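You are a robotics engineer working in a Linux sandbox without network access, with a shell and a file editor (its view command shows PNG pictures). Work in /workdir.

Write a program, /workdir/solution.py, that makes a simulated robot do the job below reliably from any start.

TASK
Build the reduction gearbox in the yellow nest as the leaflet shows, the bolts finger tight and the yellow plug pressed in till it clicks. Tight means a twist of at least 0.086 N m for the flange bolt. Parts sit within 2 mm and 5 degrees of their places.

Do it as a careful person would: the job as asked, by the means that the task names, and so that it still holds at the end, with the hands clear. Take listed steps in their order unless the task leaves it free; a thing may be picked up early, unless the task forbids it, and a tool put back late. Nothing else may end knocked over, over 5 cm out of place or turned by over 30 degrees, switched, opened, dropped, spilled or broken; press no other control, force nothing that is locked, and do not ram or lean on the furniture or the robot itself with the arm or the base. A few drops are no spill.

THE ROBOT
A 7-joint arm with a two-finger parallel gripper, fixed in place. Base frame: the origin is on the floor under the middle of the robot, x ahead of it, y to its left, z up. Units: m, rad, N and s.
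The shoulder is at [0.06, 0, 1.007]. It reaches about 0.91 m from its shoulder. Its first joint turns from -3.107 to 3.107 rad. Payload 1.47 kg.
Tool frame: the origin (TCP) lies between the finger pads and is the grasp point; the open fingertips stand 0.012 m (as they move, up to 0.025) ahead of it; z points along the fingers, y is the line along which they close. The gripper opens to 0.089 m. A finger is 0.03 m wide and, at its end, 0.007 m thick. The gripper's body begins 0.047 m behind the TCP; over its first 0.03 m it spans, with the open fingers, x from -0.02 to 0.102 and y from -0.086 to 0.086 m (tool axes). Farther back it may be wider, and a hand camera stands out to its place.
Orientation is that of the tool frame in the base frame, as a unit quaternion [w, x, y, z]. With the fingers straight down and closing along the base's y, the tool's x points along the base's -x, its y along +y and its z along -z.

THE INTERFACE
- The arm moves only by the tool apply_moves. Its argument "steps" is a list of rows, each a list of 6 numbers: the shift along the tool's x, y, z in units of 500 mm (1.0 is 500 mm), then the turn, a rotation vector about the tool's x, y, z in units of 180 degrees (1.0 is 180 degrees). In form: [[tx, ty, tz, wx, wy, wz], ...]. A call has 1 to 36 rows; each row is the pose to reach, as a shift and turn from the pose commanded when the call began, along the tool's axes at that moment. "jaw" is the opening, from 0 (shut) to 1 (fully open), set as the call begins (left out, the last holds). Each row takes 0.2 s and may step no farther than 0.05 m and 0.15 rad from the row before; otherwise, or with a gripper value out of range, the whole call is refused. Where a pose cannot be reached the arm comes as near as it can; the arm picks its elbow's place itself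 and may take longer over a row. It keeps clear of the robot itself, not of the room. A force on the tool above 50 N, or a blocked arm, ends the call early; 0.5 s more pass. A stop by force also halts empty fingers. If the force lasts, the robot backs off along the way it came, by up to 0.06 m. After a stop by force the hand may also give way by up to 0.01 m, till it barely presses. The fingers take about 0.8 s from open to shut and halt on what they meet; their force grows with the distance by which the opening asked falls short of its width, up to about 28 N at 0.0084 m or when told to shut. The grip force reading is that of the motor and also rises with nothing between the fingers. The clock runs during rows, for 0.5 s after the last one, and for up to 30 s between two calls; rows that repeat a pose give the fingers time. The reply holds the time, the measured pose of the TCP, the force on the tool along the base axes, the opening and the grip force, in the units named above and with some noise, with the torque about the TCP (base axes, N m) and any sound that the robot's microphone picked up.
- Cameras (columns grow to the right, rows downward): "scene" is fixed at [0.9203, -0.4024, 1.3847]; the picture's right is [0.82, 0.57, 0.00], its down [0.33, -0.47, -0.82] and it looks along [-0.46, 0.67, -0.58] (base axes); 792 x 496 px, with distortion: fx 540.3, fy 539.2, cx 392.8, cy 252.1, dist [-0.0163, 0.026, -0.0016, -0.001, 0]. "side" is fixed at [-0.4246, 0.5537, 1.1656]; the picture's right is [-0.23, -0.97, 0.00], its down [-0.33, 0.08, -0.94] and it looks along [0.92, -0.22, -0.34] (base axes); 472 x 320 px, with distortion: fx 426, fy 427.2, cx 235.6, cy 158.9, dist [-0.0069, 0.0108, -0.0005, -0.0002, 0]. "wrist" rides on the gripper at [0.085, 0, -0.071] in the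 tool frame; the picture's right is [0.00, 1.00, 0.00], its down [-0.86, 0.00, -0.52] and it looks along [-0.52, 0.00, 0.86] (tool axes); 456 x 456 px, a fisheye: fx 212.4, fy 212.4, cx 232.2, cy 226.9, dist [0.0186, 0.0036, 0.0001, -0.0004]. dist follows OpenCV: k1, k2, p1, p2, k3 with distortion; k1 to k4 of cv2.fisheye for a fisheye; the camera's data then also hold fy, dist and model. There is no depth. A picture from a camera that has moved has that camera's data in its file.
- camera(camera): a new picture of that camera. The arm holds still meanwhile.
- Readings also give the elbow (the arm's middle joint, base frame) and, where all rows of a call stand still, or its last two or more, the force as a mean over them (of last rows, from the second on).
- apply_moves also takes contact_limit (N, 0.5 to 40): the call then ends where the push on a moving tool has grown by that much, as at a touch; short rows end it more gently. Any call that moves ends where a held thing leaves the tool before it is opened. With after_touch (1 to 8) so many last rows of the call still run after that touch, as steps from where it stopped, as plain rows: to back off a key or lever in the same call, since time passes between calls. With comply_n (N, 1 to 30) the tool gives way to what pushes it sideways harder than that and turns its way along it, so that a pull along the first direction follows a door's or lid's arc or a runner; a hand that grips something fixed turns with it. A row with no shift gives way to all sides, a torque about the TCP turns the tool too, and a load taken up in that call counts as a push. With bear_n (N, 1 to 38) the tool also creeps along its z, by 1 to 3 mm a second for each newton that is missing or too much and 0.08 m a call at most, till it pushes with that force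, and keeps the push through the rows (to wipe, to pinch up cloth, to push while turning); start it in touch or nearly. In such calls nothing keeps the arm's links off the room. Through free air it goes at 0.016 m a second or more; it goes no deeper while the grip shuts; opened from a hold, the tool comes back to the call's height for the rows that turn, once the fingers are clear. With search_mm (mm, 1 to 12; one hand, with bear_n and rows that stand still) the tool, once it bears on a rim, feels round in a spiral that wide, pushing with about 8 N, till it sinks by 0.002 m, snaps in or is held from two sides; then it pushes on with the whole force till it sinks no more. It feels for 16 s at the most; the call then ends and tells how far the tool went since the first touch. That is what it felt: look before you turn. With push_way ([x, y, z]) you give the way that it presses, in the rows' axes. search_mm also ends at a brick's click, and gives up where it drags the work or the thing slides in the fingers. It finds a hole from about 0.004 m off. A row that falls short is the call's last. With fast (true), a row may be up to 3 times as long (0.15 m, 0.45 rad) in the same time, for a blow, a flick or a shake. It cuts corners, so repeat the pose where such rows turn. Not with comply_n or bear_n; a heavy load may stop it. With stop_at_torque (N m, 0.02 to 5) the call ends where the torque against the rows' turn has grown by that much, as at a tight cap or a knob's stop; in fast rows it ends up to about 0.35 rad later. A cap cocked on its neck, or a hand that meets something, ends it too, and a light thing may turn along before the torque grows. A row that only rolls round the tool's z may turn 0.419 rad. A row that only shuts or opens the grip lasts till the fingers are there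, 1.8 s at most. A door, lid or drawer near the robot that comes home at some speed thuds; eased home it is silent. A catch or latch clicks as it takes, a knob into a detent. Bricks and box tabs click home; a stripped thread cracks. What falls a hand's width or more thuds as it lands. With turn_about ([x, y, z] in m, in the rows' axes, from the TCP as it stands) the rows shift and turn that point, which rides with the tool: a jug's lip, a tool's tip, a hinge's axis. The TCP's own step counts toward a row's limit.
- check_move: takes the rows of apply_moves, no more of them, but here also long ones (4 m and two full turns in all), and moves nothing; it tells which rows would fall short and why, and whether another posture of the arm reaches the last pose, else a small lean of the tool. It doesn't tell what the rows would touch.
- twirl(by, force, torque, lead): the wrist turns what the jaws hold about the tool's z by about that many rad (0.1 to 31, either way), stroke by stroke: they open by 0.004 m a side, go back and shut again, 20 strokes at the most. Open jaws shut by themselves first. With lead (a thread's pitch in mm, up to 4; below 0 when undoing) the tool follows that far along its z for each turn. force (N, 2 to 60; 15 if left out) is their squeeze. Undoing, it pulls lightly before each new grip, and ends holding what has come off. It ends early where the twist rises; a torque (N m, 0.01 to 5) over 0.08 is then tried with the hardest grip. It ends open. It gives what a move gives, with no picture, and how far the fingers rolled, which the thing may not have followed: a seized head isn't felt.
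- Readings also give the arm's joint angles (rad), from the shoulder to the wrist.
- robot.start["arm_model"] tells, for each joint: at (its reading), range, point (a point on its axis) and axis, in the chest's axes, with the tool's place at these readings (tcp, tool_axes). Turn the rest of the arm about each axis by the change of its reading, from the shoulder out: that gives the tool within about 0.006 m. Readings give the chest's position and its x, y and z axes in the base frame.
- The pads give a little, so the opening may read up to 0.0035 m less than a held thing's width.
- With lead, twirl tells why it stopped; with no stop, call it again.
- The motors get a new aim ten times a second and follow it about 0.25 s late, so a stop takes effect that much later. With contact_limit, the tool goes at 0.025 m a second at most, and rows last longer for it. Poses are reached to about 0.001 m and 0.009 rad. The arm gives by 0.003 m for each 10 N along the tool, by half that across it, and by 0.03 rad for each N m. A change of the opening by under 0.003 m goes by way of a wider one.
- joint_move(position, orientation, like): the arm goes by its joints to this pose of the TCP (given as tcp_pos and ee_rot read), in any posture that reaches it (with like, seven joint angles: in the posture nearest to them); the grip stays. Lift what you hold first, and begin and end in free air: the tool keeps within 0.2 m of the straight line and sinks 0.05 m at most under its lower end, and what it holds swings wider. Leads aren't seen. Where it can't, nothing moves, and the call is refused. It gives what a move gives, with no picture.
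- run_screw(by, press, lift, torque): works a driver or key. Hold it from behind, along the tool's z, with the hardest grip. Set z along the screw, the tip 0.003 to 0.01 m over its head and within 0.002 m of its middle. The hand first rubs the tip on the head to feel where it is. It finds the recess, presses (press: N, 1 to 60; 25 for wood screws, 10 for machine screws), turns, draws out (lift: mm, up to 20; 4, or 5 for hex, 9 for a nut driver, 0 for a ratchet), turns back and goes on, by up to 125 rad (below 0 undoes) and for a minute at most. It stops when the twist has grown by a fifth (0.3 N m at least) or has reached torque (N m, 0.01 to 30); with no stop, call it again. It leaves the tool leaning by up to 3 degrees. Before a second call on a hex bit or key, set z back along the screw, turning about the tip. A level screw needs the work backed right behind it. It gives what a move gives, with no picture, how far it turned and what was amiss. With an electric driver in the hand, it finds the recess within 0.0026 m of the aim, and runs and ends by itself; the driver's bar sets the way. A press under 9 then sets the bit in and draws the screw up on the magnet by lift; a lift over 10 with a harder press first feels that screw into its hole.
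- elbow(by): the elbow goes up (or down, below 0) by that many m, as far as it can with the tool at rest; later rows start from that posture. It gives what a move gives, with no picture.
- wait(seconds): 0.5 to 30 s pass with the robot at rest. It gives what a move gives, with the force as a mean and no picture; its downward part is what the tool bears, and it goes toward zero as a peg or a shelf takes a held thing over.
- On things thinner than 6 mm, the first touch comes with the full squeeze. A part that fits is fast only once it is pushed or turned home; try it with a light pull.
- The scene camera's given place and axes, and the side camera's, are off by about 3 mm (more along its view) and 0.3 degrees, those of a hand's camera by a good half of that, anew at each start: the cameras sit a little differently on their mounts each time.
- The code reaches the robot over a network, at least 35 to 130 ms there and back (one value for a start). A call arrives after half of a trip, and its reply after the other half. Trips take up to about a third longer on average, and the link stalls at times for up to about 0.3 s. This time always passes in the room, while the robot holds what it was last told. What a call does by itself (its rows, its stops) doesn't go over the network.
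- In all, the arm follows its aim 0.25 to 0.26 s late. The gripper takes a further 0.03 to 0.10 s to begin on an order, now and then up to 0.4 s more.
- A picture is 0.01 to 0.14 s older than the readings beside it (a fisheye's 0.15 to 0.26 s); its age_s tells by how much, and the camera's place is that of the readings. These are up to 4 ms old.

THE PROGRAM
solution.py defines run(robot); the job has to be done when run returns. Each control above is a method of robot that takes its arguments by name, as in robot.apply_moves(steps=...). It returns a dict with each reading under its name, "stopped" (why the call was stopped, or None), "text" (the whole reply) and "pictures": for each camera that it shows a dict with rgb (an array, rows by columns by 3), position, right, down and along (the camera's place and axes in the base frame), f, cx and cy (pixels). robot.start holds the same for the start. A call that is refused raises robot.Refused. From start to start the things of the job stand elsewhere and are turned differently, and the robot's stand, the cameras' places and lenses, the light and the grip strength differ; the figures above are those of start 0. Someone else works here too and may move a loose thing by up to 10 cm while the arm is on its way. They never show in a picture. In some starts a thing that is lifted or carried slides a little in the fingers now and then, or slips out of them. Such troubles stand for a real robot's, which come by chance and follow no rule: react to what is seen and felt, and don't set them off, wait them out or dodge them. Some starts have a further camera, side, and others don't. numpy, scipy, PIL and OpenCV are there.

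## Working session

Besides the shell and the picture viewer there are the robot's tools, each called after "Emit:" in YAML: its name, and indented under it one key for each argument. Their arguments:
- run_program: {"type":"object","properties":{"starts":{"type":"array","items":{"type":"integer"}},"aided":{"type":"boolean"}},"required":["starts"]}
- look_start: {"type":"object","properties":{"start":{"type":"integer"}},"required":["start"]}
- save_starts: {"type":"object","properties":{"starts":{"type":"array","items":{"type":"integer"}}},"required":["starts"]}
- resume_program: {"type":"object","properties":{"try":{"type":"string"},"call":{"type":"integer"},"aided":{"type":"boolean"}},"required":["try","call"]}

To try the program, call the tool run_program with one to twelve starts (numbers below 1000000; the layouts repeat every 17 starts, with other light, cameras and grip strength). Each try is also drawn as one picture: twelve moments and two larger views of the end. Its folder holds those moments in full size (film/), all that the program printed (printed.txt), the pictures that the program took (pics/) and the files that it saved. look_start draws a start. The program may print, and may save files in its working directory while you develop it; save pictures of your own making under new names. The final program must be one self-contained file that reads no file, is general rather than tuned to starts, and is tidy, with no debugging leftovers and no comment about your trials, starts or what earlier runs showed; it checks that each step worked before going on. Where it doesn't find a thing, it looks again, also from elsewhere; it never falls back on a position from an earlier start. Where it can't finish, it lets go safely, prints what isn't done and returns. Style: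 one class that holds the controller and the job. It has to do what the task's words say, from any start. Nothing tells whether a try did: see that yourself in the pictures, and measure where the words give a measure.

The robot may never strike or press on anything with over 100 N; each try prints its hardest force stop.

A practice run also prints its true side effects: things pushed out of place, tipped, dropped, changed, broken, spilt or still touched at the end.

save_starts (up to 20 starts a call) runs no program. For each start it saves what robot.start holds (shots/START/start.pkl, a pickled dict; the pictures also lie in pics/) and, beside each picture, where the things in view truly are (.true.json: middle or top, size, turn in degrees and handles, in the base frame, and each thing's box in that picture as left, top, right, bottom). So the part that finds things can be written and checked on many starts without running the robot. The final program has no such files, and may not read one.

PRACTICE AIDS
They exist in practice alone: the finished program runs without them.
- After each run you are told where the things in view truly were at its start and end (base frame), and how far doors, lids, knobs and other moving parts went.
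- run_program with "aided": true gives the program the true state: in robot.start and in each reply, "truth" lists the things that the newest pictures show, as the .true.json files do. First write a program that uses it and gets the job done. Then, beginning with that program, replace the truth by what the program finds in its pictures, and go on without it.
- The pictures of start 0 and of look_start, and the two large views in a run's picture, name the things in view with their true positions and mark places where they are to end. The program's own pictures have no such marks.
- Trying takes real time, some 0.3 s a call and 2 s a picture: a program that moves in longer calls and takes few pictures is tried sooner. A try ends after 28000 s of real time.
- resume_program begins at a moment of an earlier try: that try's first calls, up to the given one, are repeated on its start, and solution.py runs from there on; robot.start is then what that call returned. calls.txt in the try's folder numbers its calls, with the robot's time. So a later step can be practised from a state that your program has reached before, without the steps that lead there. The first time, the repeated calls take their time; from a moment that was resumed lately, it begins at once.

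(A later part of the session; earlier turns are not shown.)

```bash
cd /workdir && cat src/d_arm.py src/e_planning.py
```

```text
# -------------------------------------------------------------------- the arm

WRIST, WRIST_OFFSET, REACH = 246.8, 76.0, 613.0
ROW_SHIFT, ROW_TURN = 44.0, 0.135         # the most that one row moves the tool


def facing(heading, lean=0.0):
    """The tool pointing down with its camera looking along the heading; a lean lifts the camera's side."""
    return turned((0, 0, 0), heading) @ pose(rotvec=(0, np.pi + lean, 0))


def swing_and_heading(tool):
    """Splits the tool's orientation into a lean from straight down (a rotation vector) and a heading."""
    across = np.cross(-UP, tool[:3, 2])
    sine = np.linalg.norm(across)
    swing = across / (sine + 1e-9) * np.arctan2(sine, -tool[2, 2])
    return swing, bearing_of(-apply(pose(rotvec=-swing), tool[:3, 0]))


def pose_from(axes, metres):
    matrix = np.eye(4)
    matrix[:3] = np.column_stack([*axes, 1000 * np.array(metres)])
    return matrix


def arm_in(frame, start):
    """The arm's joints as seen from a frame that is given in the base frame."""
    model = start["arm_model"]
    chest = inverse(frame) @ pose_from(start["chest axes"], start["chest position"])
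    axes, points = np.array(model["axis"]) @ chest[:3, :3].T, apply(chest, 1000 * np.array(model["point"]))
    return SimpleNamespace(axes=axes / np.linalg.norm(axes, axis=1, keepdims=True), points=points, shoulder=points[0],
                           tool=chest @ pose_from(model["tool_axes"], model["tcp"]), yaw=rotvec_of(chest)[2],
                           at=np.array(model["at"]), limits=np.array(model["range"]))


def shoulder_to_wrist(arm, tools):
    return tools[..., :3, 3] - WRIST * tools[..., :3, 2] - arm.shoulder


def stretch(arm, tools):
    """How far the arm has to stretch for these poses of the tool."""
    span = shoulder_to_wrist(arm, tools)
    along = (span * tools[..., :3, 2]).sum(-1)
    return np.hypot(np.sqrt((span * span).sum(-1) - along ** 2) - WRIST_OFFSET, along)


def posture(arm, tool):
    """Joint angles for the pose with the elbow on top, and whether they reach it with room to spare."""
    azimuth = bearing_of(shoulder_to_wrist(arm, tool))
    angles = np.array([wrap(azimuth - arm.yaw), 0.4, 0, 1.6, 0, 1.1,
                       wrap(azimuth - swing_and_heading(tool)[1] + np.pi)])
    free = [0, 1, 3, 4, 5, 6]
    for _ in range(30):
        motion, axes, points = np.eye(4), [], []
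        for axis, point, change in zip(arm.axes, arm.points, angles - arm.at):
            axes.append(motion[:3, :3] @ axis)
            points.append(apply(motion, point))
            turn = pose(rotvec=axis * change)
            motion = motion @ pose(point - apply(turn, point)) @ turn
        reached = motion @ arm.tool
        error = np.r_[tool[:3, 3] - reached[:3, 3], 300 * rotvec_of(tool @ inverse(reached))]
        if np.linalg.norm(error) < 1:
            break
        jacobian = np.c_[np.cross(axes, reached[:3, 3] - points), 300 * np.array(axes)].T[:, free]
        change = np.linalg.solve(jacobian.T @ jacobian + 100 * np.eye(6), jacobian.T @ error)
        angles[free] += change * min(1, 0.4 / abs(change).max())
    angles[6] = wrap(angles[6])
    spare = np.minimum(angles - arm.limits[:, 0], arm.limits[:, 1] - angles)
    return angles, np.linalg.norm(error) < 1 and (spare > (0.1, 0.1, 0, 0.1, 0.3, 0.1, 0.3)).all() and angles[5] > 0.3


def line(start, goal, stride):
    """Rows from one pose to another, at most stride apart."""
    offset = inverse(start) @ goal
    shift, turn = offset[:3, 3], rotvec_of(offset)
    count = int(max(np.linalg.norm(shift) / stride, np.linalg.norm(turn) / ROW_TURN)) + 1
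    return [start @ pose(shift * index / count, turn * index / count) for index in range(1, count + 1)]


# ------------------------------------------------------------ keeping clear

AREA = (-680, -260, 680, 360)
# A relief holds the height of the bench, a millimetre a cell, once for each of these margins round things.
MARGINS = (0, 2, 4, 6, 10, 14)
FIXED_HEADROOM = (0, 1.5, 1.5, 1.5, 1.5, 16)
LOOSE_HEADROOM = (0, 2, 4, 6, 10, 16)
WALL_MARGINS = (0, 14, 14, 14, 14, 6)     # the last level is for routes, which can't go over the wall


def widened(heights, headroom):
    return np.array([cv2.dilate(heights, disc(margin)) + extra for margin, extra in zip(MARGINS, headroom)], np.float32)


def bare_relief(stand):
    """The relief of the bench with its fixtures, the leaflet, the wall and the benches beside it."""
    x, y = np.meshgrid(np.arange(AREA[0], AREA[2]), np.arange(AREA[1], AREA[3]))
    beside = abs(x) - TABLE[2]
    heights = [support_height(x, y), inside(stand, x, y) * ((y - stand[1]) * LEAFLET_SLOPE + 5).clip(0, LEAFLET_TOP),
               60 * (beside > 80), 400 * (beside > 195)]
    heights += [POST_TOP * (np.hypot(x - east, y - north) < 7) for east, north in POSTS]
    walls = np.array([2000 * (y > TABLE[3] - margin) for margin in WALL_MARGINS], np.float32)
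    return np.maximum(widened(np.max(heights, 0).astype(np.float32), FIXED_HEADROOM), walls)


def with_things(relief, things, headroom):
    """A copy of the relief with these things on it."""
    relief = relief.copy()
    for thing in things:
        if not hasattr(thing, "patch"):
            span = int(np.hypot(radius_of(thing.kind), length_of(thing.kind) / 2)) + MARGINS[-1] + 2
            east, north = np.round(thing.centre[:2]).astype(int) - AREA[:2]
            cells = np.s_[max(north - span, 0):north + span, max(east - span, 0):east + span]
            rows, columns = (index[cells] for index in np.indices(relief.shape[1:], sparse=False, dtype=np.int16))
            above = np.array([*thing.centre[:2], 1e5])
            sight = np.column_stack([columns.ravel() + AREA[0], rows.ravel() + AREA[1], 0 * rows.ravel()]) - above
            sight /= np.linalg.norm(sight, axis=1, keepdims=True)
            tops = above[2] + sight[:, 2] * distance_to(thing, above, sight)[0]
            thing.patch = cells, widened(tops.clip(-100).reshape(rows.shape).astype(np.float32), 0 * np.array(MARGINS))
        cells, patch = thing.patch
        for level, extra in enumerate(headroom):
            np.maximum(relief[level][cells], patch[level] + extra, out=relief[level][cells])
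    return relief


def sunk(levels, frames, points):
    """For each level of a relief and each frame, how deep the frame's points lie under the surface."""
    frames = np.asarray(frames, np.float32)
    x, y, z = np.moveaxis(frames[:, :3, :3] @ np.asarray(points, np.float32).T + frames[:, :3, 3:], 1, 0)
    rows, columns = levels.shape[1:]
    cells = (y - AREA[1] + 0.5).astype(np.int32).clip(0, rows - 1) * columns \
        + (x - AREA[0] + 0.5).astype(np.int32).clip(0, columns - 1)
    return np.array([(level.ravel()[cells] - z).max(1) for level in levels])


def room(relief, frames, points):
    """For each frame, how many of the margins round things its points stay out of."""
    return (sunk(relief[1:-1], frames, points) <= 0).sum(0)


@lru_cache(None)
def hand_points(*widths):
    """Points all over the hand, with its fingers at each of these openings."""
    points = []
    for box in BODY_BOXES + [box for width in widths for box in finger_boxes(width)]:
        spacing = 12 if box[5] <= -170 else 8 if box[5] < -45 else 5
        ends = np.reshape(box, (3, 2))
        grid = np.stack(np.meshgrid(*[np.linspace(low, high, int((high - low) / spacing) + 2) for low, high in ends]), -1)
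        points.append(grid[((grid == ends[:, 0]) | (grid == ends[:, 1])).any(-1)])
    return np.vstack([np.vstack(points), np.vstack(points) * (1, -1, 1)])


def route(arm, relief, start, goal, turn, points, lowest):
    """Rows that take the tool over everything, from above the start to the goal or to a safe height above it.

    The way is straight, or round the front of the leaflet if that keeps it lower or within reach.
    """
    (swing, heading), (goal_swing, _) = swing_and_heading(start), swing_and_heading(goal)
    rotation = abs(turn) + np.linalg.norm(goal_swing - swing)

    def tools_at(keys):
        return [pose((x, y, z), swing + done * (goal_swing - swing)) @ facing(heading + done * turn)
                for x, y, z, done in keys]

    def resampled(keys, share):
        change = np.diff(keys, axis=0)
        rows = np.maximum(np.linalg.norm(change[:, :3], axis=1) / ROW_SHIFT, change[:, 3] * rotation / ROW_TURN)
        rows = np.r_[0, np.cumsum(rows + 1e-6)]
        marks = np.linspace(0, rows[-1], int(rows[-1] / share) + 2)
        return np.column_stack([np.interp(marks, rows, column) for column in keys.T])

    (x0, y0), (x1, y1) = start[:2, 3], goal[:2, 3]
    ways = []
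    for corners in ([], [(x0, min(y0, 0), 0, 0), (x1, min(y1, 0), 0, 1)]):
        keys = resampled(np.array([(x0, y0, 0, 0), *corners, (x1, y1, 0, 1)]), 0.3)
        needed = sunk(relief[-1:], tools_at(keys), points)[0]
        hover = max(needed[-1], goal[2, 3])
        needed = maximum_filter1d(np.r_[max(needed[0], start[2, 3]), needed[1:-1], hover], 5).clip(lowest)
        keys[:, 2] = np.minimum(np.maximum.accumulate(needed), np.maximum.accumulate(needed[::-1])[::-1])
        strain = max(stretch(arm, np.array(tools_at(keys))).max() - REACH, 0)
        ways.append((len(keys) + needed.max() / 2 + 5 * strain, len(corners), keys, hover))
    _, _, keys, hover = min(ways, key=lambda way: way[:2])
    across, end = tools_at(resampled(keys, 1.0)), raised(goal, hover - goal[2, 3])
    return line(start, across[0], 16) + across + across[-1:] + line(across[-1], end, 30)

# --------------------------------------------------------------- the leaflet


def step(name, kind, place, foot, tips, span=0, slack=0.0, spins=72, force=8):
    """One step of the leaflet: the part's foot goes to this place and height in the case.

    tips is how far above its foot the fingertips have to stay, span the opening at which they
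    can press on its top, slack how far short of its seat they may have to let go of it, spins
    in how many ways it may be turned, and force how hard it is pushed home.
    """
    return SimpleNamespace(name=name, kind=kind, seat=pose((*place, foot)), tips=tips, span=span, slack=slack,
                           spins=spins, force=force)


INPUT, MIDDLE, DRIVE = (-37.5, 0), (0, 0), (37.5, 0)
STEPS = [step("the case", "case", MIDDLE, 0, 3, span=54),
         *[step("a lower bearing", "bearing", place, 14, 8, slack=6.0, spins=2) for place in (INPUT, MIDDLE, DRIVE)],
         step("the drive shaft", "drive shaft", DRIVE, 14, 22),
         step("the drive shaft's gear", "gear", DRIVE, 29, 6, span=22),
         step("the spacer", "spacer", DRIVE, 41, 5, span=17),
         step("the layshaft", "layshaft", MIDDLE, 14, 30),
         step("the layshaft's gear", "gear", MIDDLE, 45, 3, span=22),
         step("the input shaft", "input shaft", INPUT, 14, 46),
         *[step("an upper bearing", "bearing", place, foot, 3, span=18)
           for place, foot in ((DRIVE, 59), (MIDDLE, 59), (INPUT, 60))],
         *[step("a dowel", "dowel", place, 14, 14) for place in DOWEL_HOLES],
         step("the cover", "cover", MIDDLE, 26, 14),
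         *[step("a bolt", "bolt", place, 25.2, 57) for place in BOLT_HOLES],
         step("the plug", "plug", MIDDLE, 74, 8, force=16)]

# ------------------------------------------------------------ planning a move

MAX_LEAN = np.radians(66)
LEANS = np.radians([0, *(sign * angle for sign in (1, -1)
                         for angle in (10, *range(20, 66, 5), 80, 90, 100, 115, 125, 135, 145))])
# Where the pads bear on a casting (x, y, z) and how wide it is there, the best first.
CASTING_GRIPS = {"case": [(18, 7.7, 18, 83.5), (18, 7.7, 23, 83.5)], "cover": [(12, 0, 34, 67), (20, 0, 34, 67)]}
REVERSIBLE = ("bearing", "gear", "spacer", "dowel")
ROOM_WORTH = np.array([-np.inf, 0, 5, 7.5, 9])


@lru_cache(None)
def body_points(kind):
    return surface_points(kind, 8.0 if kind in CASTINGS else 3.0)[0]


def round_holds(kind, lean):
    """Holds on a round part at one lean of the tool to its axis; see holds_on."""
    length = length_of(kind)
    level = np.arange(0.5, length + 0.2)
    _, _, radius, bottom, top, _ = SHAPES[kind].T
    profile = (radius * ((level[:, None] >= bottom - 0.2) & (level[:, None] <= top + 0.2))).max(1)
    chord = np.array([0, -0.5, 0.5, -0.85, 0.85])[:, None]
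    east, up = (grid.ravel() for grid in np.meshgrid(np.arange(-18, 18.1, 1.5),
                                                     np.arange(-14, length + 14, 1 if length < 30 else 2)))
    sideways, upward = chord * profile - east[:, None, None], level - up[:, None, None]
    across = upward * np.sin(lean) - sideways * np.cos(lean)
    behind = upward * np.cos(lean) + sideways * np.sin(lean)
    half = (profile * np.sqrt(1 - chord ** 2) * ((abs(across) < PAD + 1.5) & (behind > -1.5))).max((1, 2))
    bearing = (abs(across[:, 0]) < PAD - 1.5) & (behind[:, 0] > 0) & (behind[:, 0] < 40) & (profile > half[:, None] - 0.35)
    contact = bearing.sum(1)
    offset = (across[:, 0] * bearing).sum(1) / contact.clip(1)
    height = (level * bearing).sum(1) / contact.clip(1)
    quality = contact.clip(0, 10) - 0.25 * abs(offset) - 0.04 * abs(height - 0.65 * length)
    usable = (contact >= 3) & ((behind * (abs(across) < 42)).max((1, 2)) < 66)
    variant = np.round(offset / (3 if abs(np.sin(2 * lean)) < 0.1 else 8))
    return np.column_stack([0 * up + lean, 0 * up, variant, east, 0 * up, up, 2 * half, contact, quality])[usable]


@lru_cache(None)
def holds_on(kind):
    """The ways to hold a part, in its own frame.

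    Each has the fingertips' pose, the width held, the length of the contact and a quality.
    Holds of one family differ only a little.
    """
    if kind in CASTINGS:
        table = np.array([(lean, spin, rank, *(grip[:3] + 8 * facing(spin, lean)[:3, 2]), grip[3], 10, 10 - rank)
                          for rank, grip in enumerate(CASTING_GRIPS[kind])
                          for lean in LEANS[abs(LEANS) < 0.75] for spin in (0, np.pi)])
    else:
        table = np.vstack([round_holds(kind, lean) for lean in LEANS])
    lean, spin, _, _, _, _, width, contact, quality = table.T
    tips = np.tile(np.eye(4), (len(table), 1, 1))
    tips[:, :3, :3], tips[:, :3, 3] = Rotation.from_euler("ZY", np.c_[spin, np.pi + lean]).as_matrix(), table[:, 3:6]
    family = np.unique(table[:, :3], axis=0, return_inverse=True)[1].ravel()
    return SimpleNamespace(tips=tips, width=width, contact=contact, quality=quality, family=family)


def ranked_holds(kind, ends, least_contact):
    """The best hold of each family that keeps the fingertips above the floor at both ends of a move."""
    holds = holds_on(kind)
    worth = np.where(holds.contact >= least_contact, holds.quality, -np.inf)
    for places, floor in ends:
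        up, base = places[:2, 2, :3].T, places[:2, 2, 3]
        lean = np.arccos((-holds.tips[:, :3, 2] @ up).clip(-1, 1))
        lowest = base + holds.tips[:, :3, 3] @ up - PAD * abs(holds.tips[:, :3, 0] @ up)
        lean = np.where((lowest > floor - 0.01) & (lean < MAX_LEAN), lean, np.inf).min(1)
        worth = worth - 1.0 * (lean > 0.05) - 3 * lean
    order = np.argsort(-worth)[:np.isfinite(worth).sum()]
    widest = 0 if kind in CASTINGS else 2 * radius_of(kind) + 5
    for index in order[np.sort(np.unique(holds.family[order], return_index=True)[1])]:
        width = round(holds.width[index])
        yield SimpleNamespace(tool=holds.tips[index] @ pose((0, 0, -fingertip(width))), width=width, worth=worth[index],
                              approach=min(max(width + 10, widest), OPEN), release=min(max(width + 7, widest), OPEN))


def end_for_end(kind, place):
    return place @ pose((0, 0, length_of(kind)), (0, np.pi, 0))


def spun(place, count):
    return np.array([place @ turned((0, 0, 0), 2 * np.pi * index / count) for index in range(count)])


def alike(kind, place, count=72):
    """The poses in which the part looks the same as at this one and has its y axis level."""
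    if kind in CASTINGS:
        return place[None]
    if abs(place[2, 2]) > 0.95:
        return spun(place, count)
    places = spun(place @ turned((0, 0, 0), bearing_of(place[2])), 2)
    return np.array([*places, *(end_for_end(kind, other) for other in places if kind in REVERSIBLE)])


def best_place(site, relief, places, tool, widths, slack=0.0):
    """Of these poses of a part, the one that suits the hand best, and its worth; None if none will do."""
    tools = places @ tool
    span = shoulder_to_wrist(site.arm, tools)
    strain = np.maximum(stretch(site.arm, tools), stretch(site.arm, raised(tools, 100)) - 4) - REACH
    able = (tools[:, 2, 2] < -np.cos(MAX_LEAN)) & (np.hypot(*span[:, :2].T) > 230) & (strain < 13)
    if not able.any():
        return None
    places, tools, span = places[able], tools[able], span[able]
    twist = wrap(bearing_of(span.T) - bearing_of(tools[:, :2, 1].T) - np.pi / 2)
    worth = ROOM_WORTH[room(relief, raised(tools, slack), hand_points(*widths))] \
        - 0.5 * abs(twist) - (abs(twist) > 2.3) - 0.6 * strain[able].clip(0)
    for failed in site.failed:
        worth -= 4 * (np.linalg.norm((tools - failed)[:, :2] * (40, 40, 40, 1), axis=(1, 2)) < 20)
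    while np.isfinite(worth.max()):
        index = worth.argmax()
        if posture(site.arm, tools[index])[1]:
            return places[index], worth[index]
        worth[(abs(wrap(twist - twist[index])) < 0.15) & (np.linalg.norm(span - span[index], axis=1) < 150)] = -np.inf
    return None


def covers(upper, lower):
    """Whether one thing rests on the other or hangs over it."""
    if upper.centre[2] <= lower.centre[2] or np.linalg.norm(upper.centre - lower.centre) > 130:
        return False
    above = lower.centre + 1e5 * UP
    sight = apply(lower.pose, body_points(lower.kind)) - above
    distance = np.linalg.norm(sight, axis=1)
    return (distance_to(upper, above, sight / distance[:, None])[0] < distance - 3).any()


def plan(site, thing, others, targets, tips=1.5, slack=0.0, least_contact=3):
    """The best way to pick the thing up and hold it at one of the target poses, or None."""
    if not len(targets) or any(covers(other, thing) for other in others):
        return None
    relief, starts = with_things(site.relief, others, LOOSE_HEADROOM), alike(thing.kind, thing.pose)
    foot = apply(targets[0], body_points(thing.kind))[:, 2].min() if targets[0, 2, 2] < 0.95 else targets[0, 2, 3]
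    best = None
    for hold in ranked_holds(thing.kind, [(starts, support_height(*thing.centre[:2]) + 1.5), (targets, foot + tips)],
                             least_contact):
        if best and best.pick_worth > hold.worth + ROOM_WORTH[-1] - 1.5:
            break
        start = best_place(site, relief, starts, hold.tool, (hold.approach, hold.width))
        target = start and best_place(site, relief, targets, hold.tool, (hold.release, hold.width), slack)
        if target and (not best or hold.worth + start[1] + target[1] / 2 > best.worth):
            best = SimpleNamespace(thing=thing, hold=hold, start=start[0], target=target[0],
                                   pick_worth=hold.worth + start[1], worth=hold.worth + start[1] + target[1] / 2)
    return best


def plan_step(site, thing, others, todo, seat):
    """A move that takes the thing straight to its seat. Of lying parts, only bolts go that way."""
    if thing.tilt > 0.3 and thing.kind != "bolt":
        return None
    move = plan(site, thing, others, alike(thing.kind, seat, todo.spins), todo.tips, todo.slack)
    if move and abs(move.hold.tool[2, 2]) < 0.999:
        move = plan(site, thing, others, alike(thing.kind, seat, todo.spins), todo.tips, todo.slack, least_contact=6)
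    return move


def free_spots(site, things, thing, radius):
    """Roomy places on the table within easy reach, the best first."""
    x, y = np.meshgrid(np.arange(AREA[0], AREA[2]), np.arange(AREA[1], AREA[3]))
    bare = (with_things(site.relief[:1], things, (0,))[0] < 1) & inside(TABLE, x, y, -15)
    spare = cv2.distanceTransform(bare.astype(np.uint8), cv2.DIST_L2, 5)[::10, ::10] - radius
    x, y = x[::10, ::10], y[::10, ::10]
    away = np.hypot(x - site.arm.shoulder[0], y - site.arm.shoulder[1])
    worth = spare.clip(None, 45) - 0.02 * (np.hypot(x, y) + np.hypot(x - thing.centre[0], y - thing.centre[1])
                                           + 2 * abs(away - 460))
    worth[(spare < 12) | (away < 320) | (away > 660)] = -np.inf
    spots = []
    while len(spots) < 8 and np.isfinite(worth.max()):
        spots.append(np.array([x.flat[worth.argmax()], y.flat[worth.argmax()], 0.0]))
        worth[np.hypot(x - spots[-1][0], y - spots[-1][1]) < 50] = -np.inf
    return spots


def standing_at(spots):
    return np.array([place for spot in spots for place in spun(pose(spot), 36)])


def plan_parking(site, thing, others, obstacles):
    """A move that stands the thing on a free spot, or else lays it so that it can be stood up next."""
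    spots = free_spots(site, others + [thing] * int(thing.tilt < 0.3), thing, radius_of(thing.kind))
    move = plan(site, thing, obstacles, standing_at(spots[:2])) or plan(site, thing, obstacles, standing_at(spots[2:]))
    if move or thing.tilt < 0.3 or thing.kind not in ON_ITS_SIDE:
        return move
    lying = [part(thing.kind, turned(spot, bearing_of(site.arm.shoulder - spot) + yaw) @ on_its_side(thing.kind))
             for spot in free_spots(site, others, thing, extent_of(thing.kind)) for yaw in (0, -0.6, 0.6, -1.2, 1.2)]
    sequels = filter(None, (plan(site, laid, others, standing_at([laid.centre * (1, 1, 0)])) for laid in lying))
    moves = (plan(site, thing, obstacles, alike(thing.kind, sequel.thing.pose))
             for sequel in sorted(sequels, key=lambda sequel: -sequel.worth))
    return next(filter(None, moves), None)


def in_the_way(site, move, others):
    """Those of the other things that hinder a move."""
    tools, empty = np.array([move.start, move.target]) @ move.hold.tool, np.full_like(site.relief, -100)
    points = hand_points(move.hold.approach, move.hold.width)
    return [other for other in others if covers(other, move.thing)
            or room(with_things(empty, [other], LOOSE_HEADROOM), tools, points).min() < 2]


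def next_move(site, loose, todo, seat):
    """The move to make next for a step of the leaflet, and whether it is the one to the seat.

    The nest is cleared first. A part that can't go straight to its seat is stood on a free
    spot, and things that hinder it are put aside.
    """
    def parking(thing):
        others = apart_from(loose, thing)
        return plan_parking(site, thing, others, others)

    def making_way(move):
        return next(filter(None, map(parking, in_the_way(site, move, apart_from(loose, move.thing)))), None)

    wanted = sorted((thing for thing in loose if thing.kind == todo.kind),
                    key=lambda thing: np.linalg.norm(thing.centre - site.arm.shoulder))
    on_nest = [thing for thing in apart_from(loose, *wanted) if inside(NEST, *thing.centre[:2])]
    move = next(filter(None, map(parking, sorted(on_nest, key=lambda thing: -thing.centre[2]))), None)
    if move:
        return move, False
    moves = list(filter(None, (plan_step(site, thing, apart_from(loose, thing), todo, seat) for thing in wanted)))
    if moves:
        return max(moves, key=lambda move: move.worth + 5 * inside(NEST, *move.thing.centre[:2])), True
    for thing in wanted:
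        unhindered = plan_step(site, thing, [], todo, seat)
        move = unhindered and making_way(unhindered) or parking(thing)
        if not move:
            unhindered = plan_parking(site, thing, apart_from(loose, thing), [])
            move = unhindered and making_way(unhindered)
        if move:
            return move, False
    return None, False
```

```bash
cd /workdir && cat src/f_job.py
```

```text
# -------------------------------------------------------------------- the job

# Where the wrist camera looks at the bench from: x, y, height, and heading and pitch in degrees.
LOOKOUTS = [(-420, -50, 280, 30, 0), (-200, -170, 230, 30, 0), (20, -170, 270, 30, 0), (250, 0, 240, 20, 10),
            (360, 60, 270, -90, -15), (130, 30, 230, -90, 0), (-120, 30, 270, -90, -15), (-330, 60, 230, -90, 0),
            (-250, 0, 270, 160, 10), (0, -170, 230, 150, 0), (220, -170, 270, 150, 0), (440, -50, 240, 150, 0)]
LOOKOUT_SHIFTS = [(0, 0, 0, 0, 0), (60, 25, -15, 20, 0), (-60, -25, 20, -20, 0)]
CRUISE = 150.0                            # the empty hand passes over any part at this height
BOLT_LEAD, BOLT_TWIST, TIGHT_FOOT = 1.25, 0.15, 20.0
ATTEMPTS = 7


def lookout(arm, x, y, z, heading, pitch):
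    """The tool's pose for a lookout, as near to it as the arm gets."""
    position = np.array([x, y, z], float)
    azimuth = bearing_of(position - arm.shoulder)
    offset = wrap(np.radians(heading) - azimuth)
    orientation = facing(azimuth + np.copysign(max(abs(offset), 0.5), offset), -np.radians(pitch))
    tool = pose(position) @ orientation @ pose(-CAMERA_MOUNT[:3, 3])
    while stretch(arm, tool) > REACH:
        tool[:2, 3] -= 10 * np.array([np.cos(azimuth), np.sin(azimuth)])
    return tool


class GearboxBuilder:
    """Drives the arm and builds the gearbox. A setback raises RuntimeError and leads to a new look round."""

    def __init__(self, robot):
        self.robot, self.reading = robot, robot.start
        self.bench = np.eye(4)                    # the bench frame in the base frame
        self.aim = self.tool                      # the commanded pose
        self.mount, self.rays = CAMERA_MOUNT, fisheye_rays(robot.start["pictures"]["wrist"])
        self.stand = (-290, 100, 290, TABLE[3])   # wherever the leaflet stands, it is within this
        self.bare = bare_relief(self.stand)
        self.site = SimpleNamespace(arm=arm_in(self.bench, robot.start), relief=self.bare, failed=[])
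        self.case = pose((0, 0, NEST_TOP))
        self.loose, self.built = [], []
        self.held = None                          # the move under way, while its part is in the hand
        self.tours, self.clicked = 0, False

    # ------------------------------------------------------------- moving

    @property
    def tool(self):
        turn = Rotation.from_quat(np.roll(self.reading["ee_rot"], -1)).as_rotvec()
        return inverse(self.bench) @ pose(1000 * np.array(self.reading["tcp_pos"]), turn)

    @property
    def width(self):
        return 1000 * self.reading["width"]

    @property
    def carried(self):
        """The pose of the part in the hand."""
        return self.tool @ inverse(self.held.hold.tool)

    def call(self, control, aim=None, **arguments):
        """Runs a control that is to end at the aim, if it has one, and tells whether it got there."""
        try:
            self.reading = control(**arguments)
        except self.robot.Refused as refusal:
            raise RuntimeError(f"the robot refused a move: {refusal}") from None
        arrived = aim is not None and not self.reading["stopped"] and "out of reach" not in self.reading["text"]
        self.aim = aim if arrived else self.tool
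        self.clicked |= "snap" in self.reading["text"]
        if self.held and (self.width < 2.5 or "left the tool" in self.reading["text"]):
            name, self.held = self.held.thing.kind, None
            raise RuntimeError(f"the {name} slipped out of the fingers")
        return arrived

    def follow(self, poses, **options):
        """Moves through the poses, a row each, and tells whether it got to the last."""
        while poses:
            offsets = [inverse(self.aim) @ goal for goal in poses[:36]]
            offsets = list(takewhile(lambda offset: np.linalg.norm(rotvec_of(offset)) < 2.9, offsets))
            rows = [[*(offset[:3, 3] / 500).tolist(), *(rotvec_of(offset) / np.pi).tolist()] for offset in offsets]
            if not self.call(self.robot.apply_moves, poses[len(rows) - 1], steps=rows, **options):
                return False
            poses = poses[len(rows):]
        return True

    def jump(self, goal, angles):
        """Goes by the joints to a pose close by, after which the commanded pose is known exactly."""
        target = self.bench @ goal
        orientation = np.roll(Rotation.from_matrix(target[:3, :3]).as_quat(), 1)
        self.call(self.robot.joint_move, goal, position=(target[:3, 3] / 1000).tolist(),
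                  orientation=orientation.tolist(), like=[float(angle) for angle in angles])

    def set_jaw(self, opening):
        self.follow([self.aim], jaw=float(opening / OPEN))

    def moving_points(self):
        """Points on the hand and on what it holds, in the tool frame."""
        if not self.held:
            return hand_points(0, 40, OPEN)
        hold = self.held.hold
        return np.vstack([hand_points(hold.width), apply(inverse(hold.tool), body_points(self.held.thing.kind))])

    def travel(self, goal, **options):
        """Goes over everything to the goal, or as far down toward it as is safe at speed."""
        relief = with_things(self.site.relief, self.loose, LOOSE_HEADROOM)
        for _ in range(3):
            now, (then, _) = self.reading["joint angles"], posture(self.site.arm, goal)
            rough = (then[0] - now[0]) - (then[6] - now[6])
            turn = rough + wrap(swing_and_heading(goal)[1] - swing_and_heading(self.aim)[1] - rough)
            rows = route(self.site.arm, relief, self.aim, goal, turn, self.moving_points(), 0 if self.held else CRUISE)
            arrived = self.follow(rows, **options)
            if self.reading["stopped"]:
                break
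            self.settle()
            if arrived:
                return
        self.site.failed.append(goal)
        raise RuntimeError("the arm did not get where it was sent")

    def settle(self):
        """Brings the elbow back on top, from where it wanders off on the way, and the tool onto its aim."""
        aim = self.aim
        if abs(self.reading["joint angles"][2]) > 0.3:
            self.call(self.robot.elbow, by=0.3)
        self.jump(aim, [*posture(self.site.arm, aim)[0][:6], self.reading["joint angles"][6]])

    def rise(self, height):
        self.follow(line(self.aim, raised(self.aim, height), 16))

    def lower(self, goal, force=5.0, stride=5.0):
        """Goes slowly to the goal and tells whether it got there without meeting anything."""
        return self.follow(line(self.aim, goal, stride) + [goal], contact_limit=force)

    def bear(self, force, rows=4, **options):
        """Pushes straight down with this force."""
        self.call(self.robot.apply_moves, steps=[[0.0] * 6] * rows, bear_n=force,
                  push_way=(-self.aim[2, :3]).tolist(), **options)

    # ------------------------------------------------------------- seeing

    def snapshot(self):
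        self.follow([self.aim] * 2)
        picture = self.robot.camera(camera="wrist")["pictures"]["wrist"]
        return make_view(picture, self.tool, self.width, self.mount, self.rays)

    def look(self):
        view = self.snapshot()
        add_cues(view, self.stand, self.loose + self.built)
        return view

    def tour(self):
        """Views of the whole bench, from other places than the last time."""
        shift, views = LOOKOUT_SHIFTS[self.tours % len(LOOKOUT_SHIFTS)], []
        self.tours += 1
        for place in np.add(LOOKOUTS, shift):
            self.travel(lookout(self.site.arm, *place), jaw=1.0)
            views.append(self.snapshot())
        return views

    def move_frame(self, change):
        self.bench, self.aim = self.bench @ change, inverse(change) @ self.aim
        self.site.arm = arm_in(self.bench, self.robot.start)

    def spot_nest(self):
        """Where any camera shows the nest; the arm swings aside if it hides it."""
        for swing in (0, 0.5, -1.0):
            if swing:
                about_shoulder = turned(self.site.arm.shoulder, swing) @ pose(-self.site.arm.shoulder)
                self.jump(raised(about_shoulder @ self.aim, 30), self.reading["joint angles"] + swing * np.eye(7)[0])
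            for camera in sorted(self.robot.start["pictures"]):
                frame = find_nest(self.robot.camera(camera=camera)["pictures"][camera])
                if frame is not None:
                    return frame
        raise RuntimeError("no camera shows the yellow nest")

    def find_bench(self):
        """Measures the bench, the camera's mount and the leaflet's place, and finds the parts."""
        self.move_frame(self.spot_nest())
        for _ in LOOKOUT_SHIFTS:
            views = self.tour()
            change, mount, agreeing = calibrate(views, CAMERA_MOUNT)
            if agreeing >= 20:
                break
        else:
            raise RuntimeError("the marks on the nest and the plate can't be made out")
        self.move_frame(change)
        self.mount = mount
        for view in views:
            view.pose = inverse(change) @ view.tool @ mount
        self.stand = find_leaflet(views)
        self.site.relief = self.bare = bare_relief(self.stand)
        self.survey(views)

    def survey(self, views):
        """Finds the parts that are still needed."""
        for view in views:
            add_cues(view, self.stand, self.built)
        wanted = {kind: count - sum(thing.kind == kind for thing in self.built) for kind, count in COUNTS.items()}
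        self.loose = detect(views, self.built, wanted)

    def around(self, thing, distance):
        return [other for other in apart_from(self.loose + self.built, thing)
                if np.linalg.norm(other.centre - thing.centre) < distance + extent_of(other.kind)]

    def sight(self, view, thing):
        """A loose part's place, by this view and by what was known, or None if it is no longer there."""
        others = self.around(thing, 120)
        seen = fit([without(view, others)], thing, freedom(thing, 2.0), occluders=others)
        offset = inverse(thing.pose) @ seen.pose
        if max(np.linalg.norm(seen.centre - thing.centre), np.linalg.norm(rotvec_of(offset)) * extent_of(thing.kind)) > 5:
            return None
        if seen.edges < 0.33 and (seen.colour < 0.25 or merit(seen) < 0.3):
            return None
        return part(thing.kind, thing.pose @ pose(0.6 * offset[:3, 3], 0.6 * rotvec_of(offset)))

    def has_left(self, view, thing):
        """Whether the view plainly shows that a part is no longer at its place."""
        seen = fit([view], thing, freedom(thing, 1.0), occluders=self.around(thing, 120), trials=20, passes=1)
        return seen.area > 120 and seen.colour < 0 and seen.edges < 0.25

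    def measure_case(self, view):
        """Follows the case, which has some play in the nest, by its own outline or the cover's."""
        casting = [thing for thing in self.built if thing.kind in CASTINGS][-1]
        seen = fit([view], casting, (0.8, 0.8, 0, 0, 0, 0.012), occluders=self.around(casting, 120), colour_weight=0)
        if seen.edges > 0.2:
            motion = seen.pose @ inverse(casting.pose)
            self.case = motion @ self.case
            self.set_built([moved(thing, motion) for thing in self.built])

    def set_built(self, things):
        self.built = things
        self.site.relief = with_things(self.bare, things, FIXED_HEADROOM)

    # ----------------------------------------------------------- handling

    def pick(self, move):
        """Looks at the part from close by, grips it and checks its width."""
        hold, thing = move.hold, move.thing
        self.travel(raised(move.start @ hold.tool, 60), jaw=float(hold.approach / OPEN))
        view = self.look()
        seen = self.sight(view, thing)
        if seen is None or any(self.has_left(view, other) for other in apart_from(self.around(thing, 130), *self.built)):
            raise RuntimeError(f"the {thing.kind} or a part near it is not where it was")
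        grasp = seen.pose @ inverse(thing.pose) @ move.start @ hold.tool
        self.follow(line(self.aim, raised(grasp, self.aim[2, 3] - grasp[2, 3]), 5))
        self.lower(grasp)
        if self.tool[2, 3] - grasp[2, 3] < 2.5:
            self.set_jaw(0)
            if abs(self.width + 1.5 - hold.width) < 4:
                off = inverse(grasp) @ self.tool                # the fingers centre the part along their line
                hold.tool = hold.tool @ pose(off[:3, 3] * (1, 0, 1), rotvec_of(off) * (0, 1, 0))
                self.loose, self.held = apart_from(self.loose, thing), move
                return
            self.set_jaw(hold.approach)
        self.site.failed.append(grasp)
        raise RuntimeError(f"the {thing.kind} could not be gripped")

    def let_go(self):
        opening, self.held = self.held.hold.release, None
        self.set_jaw(opening)
        self.rise(max(70.0, sunk(self.site.relief[-1:], [self.aim], hand_points(opening))[0, 0]))

    def set_down(self, target):
        """Puts the held part on the table and checks that it stays there."""
        thing, goal = part(self.held.thing.kind, target), target @ self.held.hold.tool
        self.travel(raised(goal, 20))
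        if self.lower(raised(goal, 4), 3.0):
            self.lower(raised(goal, -1.5), 3.0, 1.5)
        self.loose.append(thing)
        self.let_go()
        seen = self.sight(self.look(), thing)
        if seen is None:
            raise RuntimeError(f"the {thing.kind} did not stay where it was put")
        self.loose[-1] = seen

    def insert(self, todo, spin):
        """Feels the held part into its seat; returns how far short of it the part stopped."""
        for attempt in range(3):
            target = self.case @ spin
            goal = target @ self.held.hold.tool
            depth = sunk(self.site.relief[1:2], [target], body_points(todo.kind))[0, 0]
            self.travel(raised(goal, depth + 12))
            self.lower(raised(goal, depth + 1))
            self.lower(pose((*(target - self.carried)[:2, 3], -1.5)) @ goal)
            self.bear(todo.force)
            for _ in range(3):
                before = (self.carried - target)[2, 3]
                if before > 1.5 + todo.slack:
                    self.bear(10, search_mm=3 + attempt)
                gap = (self.carried - target)[2, 3]
                if gap > before - 1.5:
                    break
            if gap < min(6.5, 0.55 * depth):
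                return gap
            self.rise(depth - gap + 15)
            if self.built:
                self.measure_case(self.look())
        raise RuntimeError(f"{todo.name} does not go into its place")

    def feel_top(self, thing, span, force=0):
        """By how much a part in the gearbox stands too high, felt with the fingertips this far apart."""
        tool = pose((0, 0, np.ceil(length_of(thing.kind)) + fingertip(span))) @ facing(0)
        relief = with_things(self.bare, apart_from(self.built + self.loose, thing), FIXED_HEADROOM)
        places = spun(turned(thing.pose[:3, 3], rotvec_of(self.case)[2]), 2 if thing.kind != "dowel" else 12)
        found = best_place(self.site, relief, places, tool, (span,), slack=4.0)
        if found is None:
            raise RuntimeError(f"the {thing.kind} can't be reached to check it")
        goal = found[0] @ tool
        self.travel(raised(goal, 20), jaw=span / OPEN)
        self.lower(raised(goal, -4), 4.0, 3.0)
        if force and self.tool[2, 3] > goal[2, 3] - 2:
            self.bear(force, 8)
        excess = self.tool[2, 3] - goal[2, 3]
        self.rise(30)
        return excess

    def fit_part(self, todo):
        """Carries out one step of the leaflet and checks it."""
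        for _ in range(10):
            move, to_seat = next_move(self.site, self.loose, todo, self.case @ todo.seat)
            if move is None:
                raise RuntimeError(f"{todo.name} is not to be seen, or there is no way to take it")
            self.pick(move)
            if to_seat:
                break
            self.set_down(move.target)
        else:
            raise RuntimeError(f"{todo.name} can't be brought into a good position")
        spin, earlier = inverse(self.case) @ move.target, self.built
        try:
            self.clicked = False
            sure = self.insert(todo, spin) < 1.5 and (self.clicked or todo.kind != "plug")
            self.let_go()
        except RuntimeError:
            if self.held or np.linalg.norm((self.tool @ inverse(move.hold.tool) - move.target)[:2, 3]) > 15:
                raise
            sure = False                                      # it slipped over its seat and may have gone in
            self.set_jaw(move.hold.release)
            self.rise(70)
        self.set_built(earlier + [part(todo.kind, self.case @ spin)])
        try:
            self.check_seated(todo, move, sure)
        except RuntimeError:
            self.set_built(self.built[:-1])
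            raise

    def check_seated(self, todo, move, sure):
        """Checks the newest part by eye and, in doubt, by touch. One that is jammed is taken out again."""
        view = self.look()
        self.measure_case(view)
        thing = self.built[-1]
        seen = fit([view], thing, (0.5, 0.5, 0, 0, 0, 0), occluders=self.built[:-1], colour_weight=0, passes=1)
        if sure and seen.edges > 0.2:
            return
        excess = self.feel_top(thing, todo.span, 25 if todo.kind == "plug" else 15)
        if excess > 1.5:
            grasp = raised(thing.pose @ move.hold.tool, excess + 1)
            self.travel(raised(grasp, 20), jaw=float(move.hold.release / OPEN))
            self.lower(grasp)
            self.set_jaw(0)
            self.held = move if self.width > 2.5 else None
        if abs(excess) > 1.5:
            raise RuntimeError(f"{todo.name} does not sit right")

    def tighten(self, hole):
        """Twirls a bolt down till the twist rises, and checks that its head has come down."""
        def bolt_at(foot):
            return part("bolt", self.case @ pose((*hole, foot)))

        bolt = min(self.built, key=lambda thing: np.linalg.norm(thing.centre - bolt_at(TIGHT_FOOT).centre))
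        self.set_built([bolt_at(TIGHT_FOOT) if thing is bolt else thing for thing in self.built])
        bolt = min(self.built, key=lambda thing: np.linalg.norm(thing.centre - bolt.centre))
        excess = self.feel_top(bolt, 0)
        tool = pose((0, 0, 63.5 + excess + fingertip(13))) @ facing(0)
        found = best_place(self.site, self.site.relief, spun(bolt.pose, 36), tool, (23,), slack=8.0)
        if found is None or excess < -2:
            raise RuntimeError("a bolt is not in its hole, or can't be reached")
        self.travel(raised(found[0] @ tool, 20), jaw=23 / OPEN)
        self.lower(found[0] @ tool)
        for _ in range(4):
            self.call(self.robot.twirl, by=31, lead=BOLT_LEAD, torque=BOLT_TWIST, force=15)
            tight = "rose to the torque" in self.reading["text"]
            if tight or "hold nothing" in self.reading["text"]:
                break
        self.rise(50)
        self.measure_case(self.look())
        if not tight or self.feel_top(bolt_at(TIGHT_FOOT), 0) > 1.5:
            raise RuntimeError("a bolt did not come down tight")

    # ------------------------------------------------------ the whole job

    def free_hand(self):
        """Puts down what the hand holds, on a free spot or where it came from, and lifts the hand."""
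        if self.held:
            thing, hold = self.held.thing, self.held.hold
            spots = standing_at(free_spots(self.site, self.loose, thing, radius_of(thing.kind)))
            found = len(spots) and best_place(self.site, with_things(self.site.relief, self.loose, LOOSE_HEADROOM),
                                              spots, hold.tool, (hold.release, hold.width))
            self.set_down(found[0] if found else self.held.start)
        self.rise(max(CRUISE - self.aim[2, 3], 1))

    def persist(self, action):
        """Repeats an action after setbacks, each time from a new look round."""
        for attempt in range(ATTEMPTS):
            try:
                if attempt:
                    self.free_hand()
                    self.survey(self.tour())
                return action()
            except RuntimeError as setback:
                print(f"Setback: {setback}.")
                if attempt == ATTEMPTS - 1:
                    raise

    def leave(self):
        """Lets go of anything and takes the hand away from the gearbox."""
        with suppress(RuntimeError):
            self.free_hand()
        with suppress(RuntimeError):
            if self.held:
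                self.lower(raised(self.aim, -max(self.carried[2, 3], 1)))
                self.let_go()
        with suppress(RuntimeError):
            if self.tours:
                self.travel(lookout(self.site.arm, 20, -130, 340, 30, 0), jaw=1.0)

    def build(self):
        fitting = [(f"fit {todo.name}", partial(self.fit_part, todo)) for todo in STEPS]
        tightening = [("tighten a bolt", partial(self.tighten, hole)) for hole in BOLT_HOLES]
        remaining = fitting[:-1] + tightening + fitting[-1:]
        try:
            self.find_bench()
            while remaining:
                self.persist(remaining[0][1])
                remaining.pop(0)
        except RuntimeError as setback:
            print(f"Giving up, because {setback}. Not done: {', '.join(name for name, _ in remaining)}.")
        self.leave()
        if not remaining:
            print("The gearbox is built, with its bolts tight and its plug in.")


def run(robot):
    GearboxBuilder(robot).build()
```

```bash
cd /workdir && cat src/z_shim.py build.sh; ls runs/021_start29 runs/021_start7; cat runs/021_start29/printed.txt | head -20
```

```text
# ---- dev shim
import pickle, time, traceback, functools, os
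SKIP_TWIRL = os.path.exists('/workdir/dev/SKIP_TWIRL')
np.set_printoptions(suppress=True, precision=1, linewidth=200)
_NAMES={'lower reducer case':'case','reducer cover':'cover','sealed ball bearing':'bearing','splined input shaft':'input shaft','short layshaft':'layshaft','plain drive shaft':'drive shaft','reducer gear':'gear','brass spacer tube':'spacer','black dowel':'dowel'}
_LOG = None
_S = SimpleNamespace(depth=0, calls=0, pics=0, truth=[])
def _log(*a):
    global _LOG
    if _LOG is None: _LOG = open('log.txt', 'w')
    print(' ' * _S.depth + ' '.join(str(x) for x in a), file=_LOG, flush=True)
def _pose(M):
    sw, h = swing_and_heading(M)
    return f"{M[:3,3]} h{np.degrees(h):.0f} lean{np.degrees(np.linalg.norm(sw)):.0f}"
def _thing(t):
    if t is None: return 'None'
    s = f"{t.kind}{t.pose[:3,3]} tilt{np.degrees(t.tilt):.0f}"
    if hasattr(t, 'edges'): s += f" c{t.colour:.2f} e{t.edges:.2f} a{t.area:.0f}"
    return s
def _arg(a):
    if isinstance(a, np.ndarray) and a.shape == (4, 4): return _pose(a) if a[2,2] < 0 else str(a[:3,3])
    if isinstance(a, partial): return a.func.__name__
    if hasattr(a, 'hold'): return f"[{_thing(a.thing)} w{a.hold.width} tool {_pose(a.start@a.hold.tool)} -> {_pose(a.target@a.hold.tool)} worth {a.worth:.1f}]"
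    if hasattr(a, 'seat'): return a.name
    if hasattr(a, 'kind'): return _thing(a)
    if hasattr(a, 'lens'): return f'pic{getattr(a,"n","")}'
    if isinstance(a, list): return f'list{len(a)}'
    if isinstance(a, (float, np.floating)): return f'{a:.2f}'
    return str(a)

class Dev(GearboxBuilder):
    def call(self, control, aim=None, **k):
        name = getattr(control, '__name__', '?')
        try:
            return super().call(control, aim, **k)
        finally:
            r = self.reading; _S.calls += 1
            kk = {a: (len(b) if a == 'steps' else round(b, 2) if isinstance(b, float) else b) for a, b in k.items() if a not in ('push_way', 'position', 'orientation', 'like')}
            err = (self.tool - aim)[:3, 3] if aim is not None else ''
            F = np.array(r['wrist_force']) @ self.bench[:3, :3]
            extra = [l for l in r['text'].split('\n') if not l.startswith(('clock', 'tcp_pos', 'ee_rot', 'wrist_force', 'ft_torque', 'width', 'gripper_force', 'joint angles', 'elbow', 'chest', 'joints allow', 'stops so far'))]
            _log(f". {r['clock']:.0f} {'jump' if 'position' in k else ''}{kk} {_pose(self.tool)} err{err} w{self.width:.1f} F{F} j{np.round(r['joint angles'],1)}", ' | '.join(extra)[:300])
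    def snapshot(self):
        self.follow([self.aim] * 2)
        reply = self.robot.camera(camera="wrist"); picture = reply["pictures"]["wrist"]
        _S.pics += 1; _S.calls += 1; _S.truth = reply.get('truth', [])
        view = make_view(picture, self.tool, self.width, self.mount, self.rays); view.n = _S.pics
        lens = {a: b for a, b in picture.items() if a != 'rgb'}
        os.makedirs('views', exist_ok=True)
        cv2.imwrite(f'views/{_S.pics}.png', np.ascontiguousarray(picture['rgb'][..., ::-1]))
        pickle.dump(dict(lens=lens, tool=self.tool, width=self.width, mount=self.mount, bench=self.bench, stand=self.stand, truth=_S.truth, case=self.case,
                         loose=[(t.kind, t.pose) for t in self.loose], built=[(t.kind, t.pose) for t in self.built]), open(f'views/{_S.pics}.pkl', 'wb'))
        _log(f'pic{_S.pics}')
        return view
    def tighten(self, hole):
        if not SKIP_TWIRL: super().tighten(hole)
    def versus(self, thing):
        c = [apply(inverse(self.bench), np.array(t['centre']) * 1e3) - thing.centre for t in _S.truth if _NAMES.get(t['name']) == thing.kind]
        return min(c, key=np.linalg.norm) if c else None
    def sight(self, view, thing):
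        seen = super().sight(view, thing)
        _log('sight', _thing(thing), '=>', _thing(seen), 'true-seen', self.versus(seen or thing))
        return seen
    def measure_case(self, view):
        super().measure_case(view)
        _log('case', self.case[:3, 3], f'{np.degrees(rotvec_of(self.case)[2]):.2f}', 'true-seen', self.versus(self.built[0]), 'last', self.built[-1].kind, self.versus(self.built[-1]))
    def survey(self, views):
        super().survey(views)
        for t in self.loose: _log('found', _thing(t))
        pickle.dump(dict(start={a: b for a, b in self.robot.start.items() if a != 'pictures'}, bench=self.bench, stand=self.stand, mount=self.mount, loose=[(t.kind, t.pose) for t in self.loose], built=[(t.kind, t.pose) for t in self.built]), open(f'survey{_S.pics}.pkl', 'wb'))

_fit = fit
def fit(*a, **k):
    r = _fit(*a, **k)
    if len(a[0]) == 1 and traceback.extract_stack(limit=2)[0].name != 'identify': _log('fit', traceback.extract_stack(limit=2)[0].name, _thing(r))
    return r

def _traced(name):
    f = getattr(Dev, name)
    def g(self, *a, **k):
        _log(f'> {name}', *map(_arg, a)); _S.depth += 1
        try:
            r = f(self, *a, **k)
            if r is not None and name != 'tour': _log('=', _arg(r))
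            return r
        except RuntimeError as e:
            _log('!!', e); raise
        finally: _S.depth -= 1
    setattr(Dev, name, g)
for _n in 'tour pick let_go set_down insert feel_top fit_part check_seated tighten free_hand leave find_bench'.split(): _traced(_n)

def run(robot):
    b = Dev(robot)
    try: b.build()
    except SystemExit: print('stopped before twirl')
    except Exception: traceback.print_exc(file=_LOG); print(traceback.format_exc()[-700:])
    print(f"clock {b.reading['clock']:.0f} calls {_S.calls} pics {_S.pics} cpu {time.process_time():.0f}")
#!/bin/sh
# build.sh [dev]: joins the parts into solution.py
cd /workdir; cat src/[a-y]_*.py > dev/gb.py
if [ "$1" = dev ]; then cat dev/gb.py src/z_shim.py > solution.py; elif [ "$1" = final ]; then cp dev/gb.py solution.py; fi
runs/021_start29:
calls.txt
film
film.png
log.txt
pics
printed.txt
solution.py
views

runs/021_start7:
log.txt
pics
printed.txt
solution.py
views
```

```bash
cd /workdir && for s in 7 27 21 29; do echo "== $s"; tail -3 runs/021_start$s/log.txt | cut -c1-160; cat runs/021_start$s/printed.txt | tail -3; ls -la --time-style=full-iso runs/021_start$s/log.txt; done; for s in 11 13 14 16 32 22 19 26; do tail -1 runs/021_start$s/printed.txt; ls -la --time-style=full-iso runs/021_start$s/log.txt| cut -c30-; done; for d in runs/020_*; do tail -1 $d/printed.txt; done; dmesg 2>/dev/null | tail -5; cat /sys/fs/cgroup/memory.max /sys/fs/cgroup/memory.events 2>/dev/null
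```

```text
== 7
  . 64 jump{} [366.4  -7.4 170.1] h150 lean0 err[-0.   0.1  0.7] w88.9 F[0.7 0.7 0. ] j[ 0.2  0.7 -0.   1.3  0.   1.2  1.5] 
  . 65 {'steps': 2} [366.8  -7.7 169.7] h150 lean0 err[ 0.4 -0.2  0.3] w88.9 F[ 0.4 -0.1 -0.3] j[ 0.2  0.7 -0.   1.3  0.   1.2  1.5] mean force: [0.08, 0.05, -0
  pic12
-rw-r--r-- 1 agent agent 6148 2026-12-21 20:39:54.843612059 +0000 runs/021_start7/log.txt
== 27
  . 63 jump{} [366.8  -7.9 169.2] h150 lean0 err[ 0.4 -0.4 -0.2] w88.8 F[-0.3 -0.6  0.9] j[ 0.2  0.4 -0.   1.7  0.   1.   1.5] 
  . 64 {'steps': 2} [366.7  -7.6 169.3] h150 lean0 err[ 0.3 -0.1 -0.1] w88.8 F[-0.   0.3 -0.2] j[ 0.2  0.4 -0.   1.7  0.   1.   1.5] mean force: [-0.02, -0.15, 
  pic12
-rw-r--r-- 1 agent agent 5981 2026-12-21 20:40:41.023588173 +0000 runs/021_start27/log.txt
== 21
  . 67 jump{} [366.2  -7.3 169.6] h150 lean0 err[-0.2  0.2  0.2] w88.8 F[0.3 0.1 0.4] j[ 0.3  0.2 -0.1  2.   0.   0.9  1.6] 
  . 68 {'steps': 2} [366.1  -7.4 169.6] h150 lean0 err[-0.3  0.1  0.2] w88.8 F[ 0.1 -0.2  0.2] j[ 0.3  0.2 -0.1  2.   0.   0.9  1.6] mean force: [-0.01, -0.05, 
  pic12
-rw-r--r-- 1 agent agent 6321 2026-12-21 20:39:50.231224671 +0000 runs/021_start21/log.txt
== 29
  . 64 jump{} [366.5  -7.3 169.2] h150 lean0 err[ 0.1  0.2 -0.2] w89.0 F[0.8 0.1 0. ] j[ 0.3  0.3 -0.1  1.8  0.   1.   1.5] 
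  . 66 {'steps': 2} [366.3  -7.4 169. ] h150 lean0 err[-0.1  0.1 -0.4] w89.0 F[-0.2  0.1 -0.4] j[ 0.3  0.3 -0.1  1.8  0.   1.   1.5] mean force: [0.05, 0.17, -0
  pic12
-rw-r--r-- 1 agent agent 6298 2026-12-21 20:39:49.379701911 +0000 runs/021_start29/log.txt
clock 1145 calls 469 pics 65 cpu 122
7 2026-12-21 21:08:23.270707700 +0000 runs/021_start11/log.txt
clock 1165 calls 472 pics 67 cpu 124
8 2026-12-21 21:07:33.930706000 +0000 runs/021_start13/log.txt
clock 1007 calls 407 pics 54 cpu 99
6 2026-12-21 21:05:05.246700876 +0000 runs/021_start14/log.txt
clock 991 calls 408 pics 54 cpu 93
7 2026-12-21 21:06:07.498703021 +0000 runs/021_start16/log.txt
clock 1330 calls 533 pics 75 cpu 132
7 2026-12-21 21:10:55.926712962 +0000 runs/021_start32/log.txt
clock 1520 calls 619 pics 97 cpu 147
72 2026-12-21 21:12:24.734716022 +0000 runs/021_start22/log.txt
clock 1162 calls 464 pics 67 cpu 117
7 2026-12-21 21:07:37.366706118 +0000 runs/021_start19/log.txt
clock 988 calls 412 pics 54 cpu 91
9 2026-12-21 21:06:06.802702997 +0000 runs/021_start26/log.txt
clock 725 calls 417 pics 56 cpu 68
clock 1621 calls 849 pics 136 cpu 232
clock 832 calls 472 pics 67 cpu 83
clock 871 calls 474 pics 62 cpu 98
clock 1153 calls 691 pics 119 cpu 150
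clock 832 calls 469 pics 67 cpu 92
clock 1086 calls 603 pics 92 cpu 119
clock 780 calls 471 pics 67 cpu 69
```

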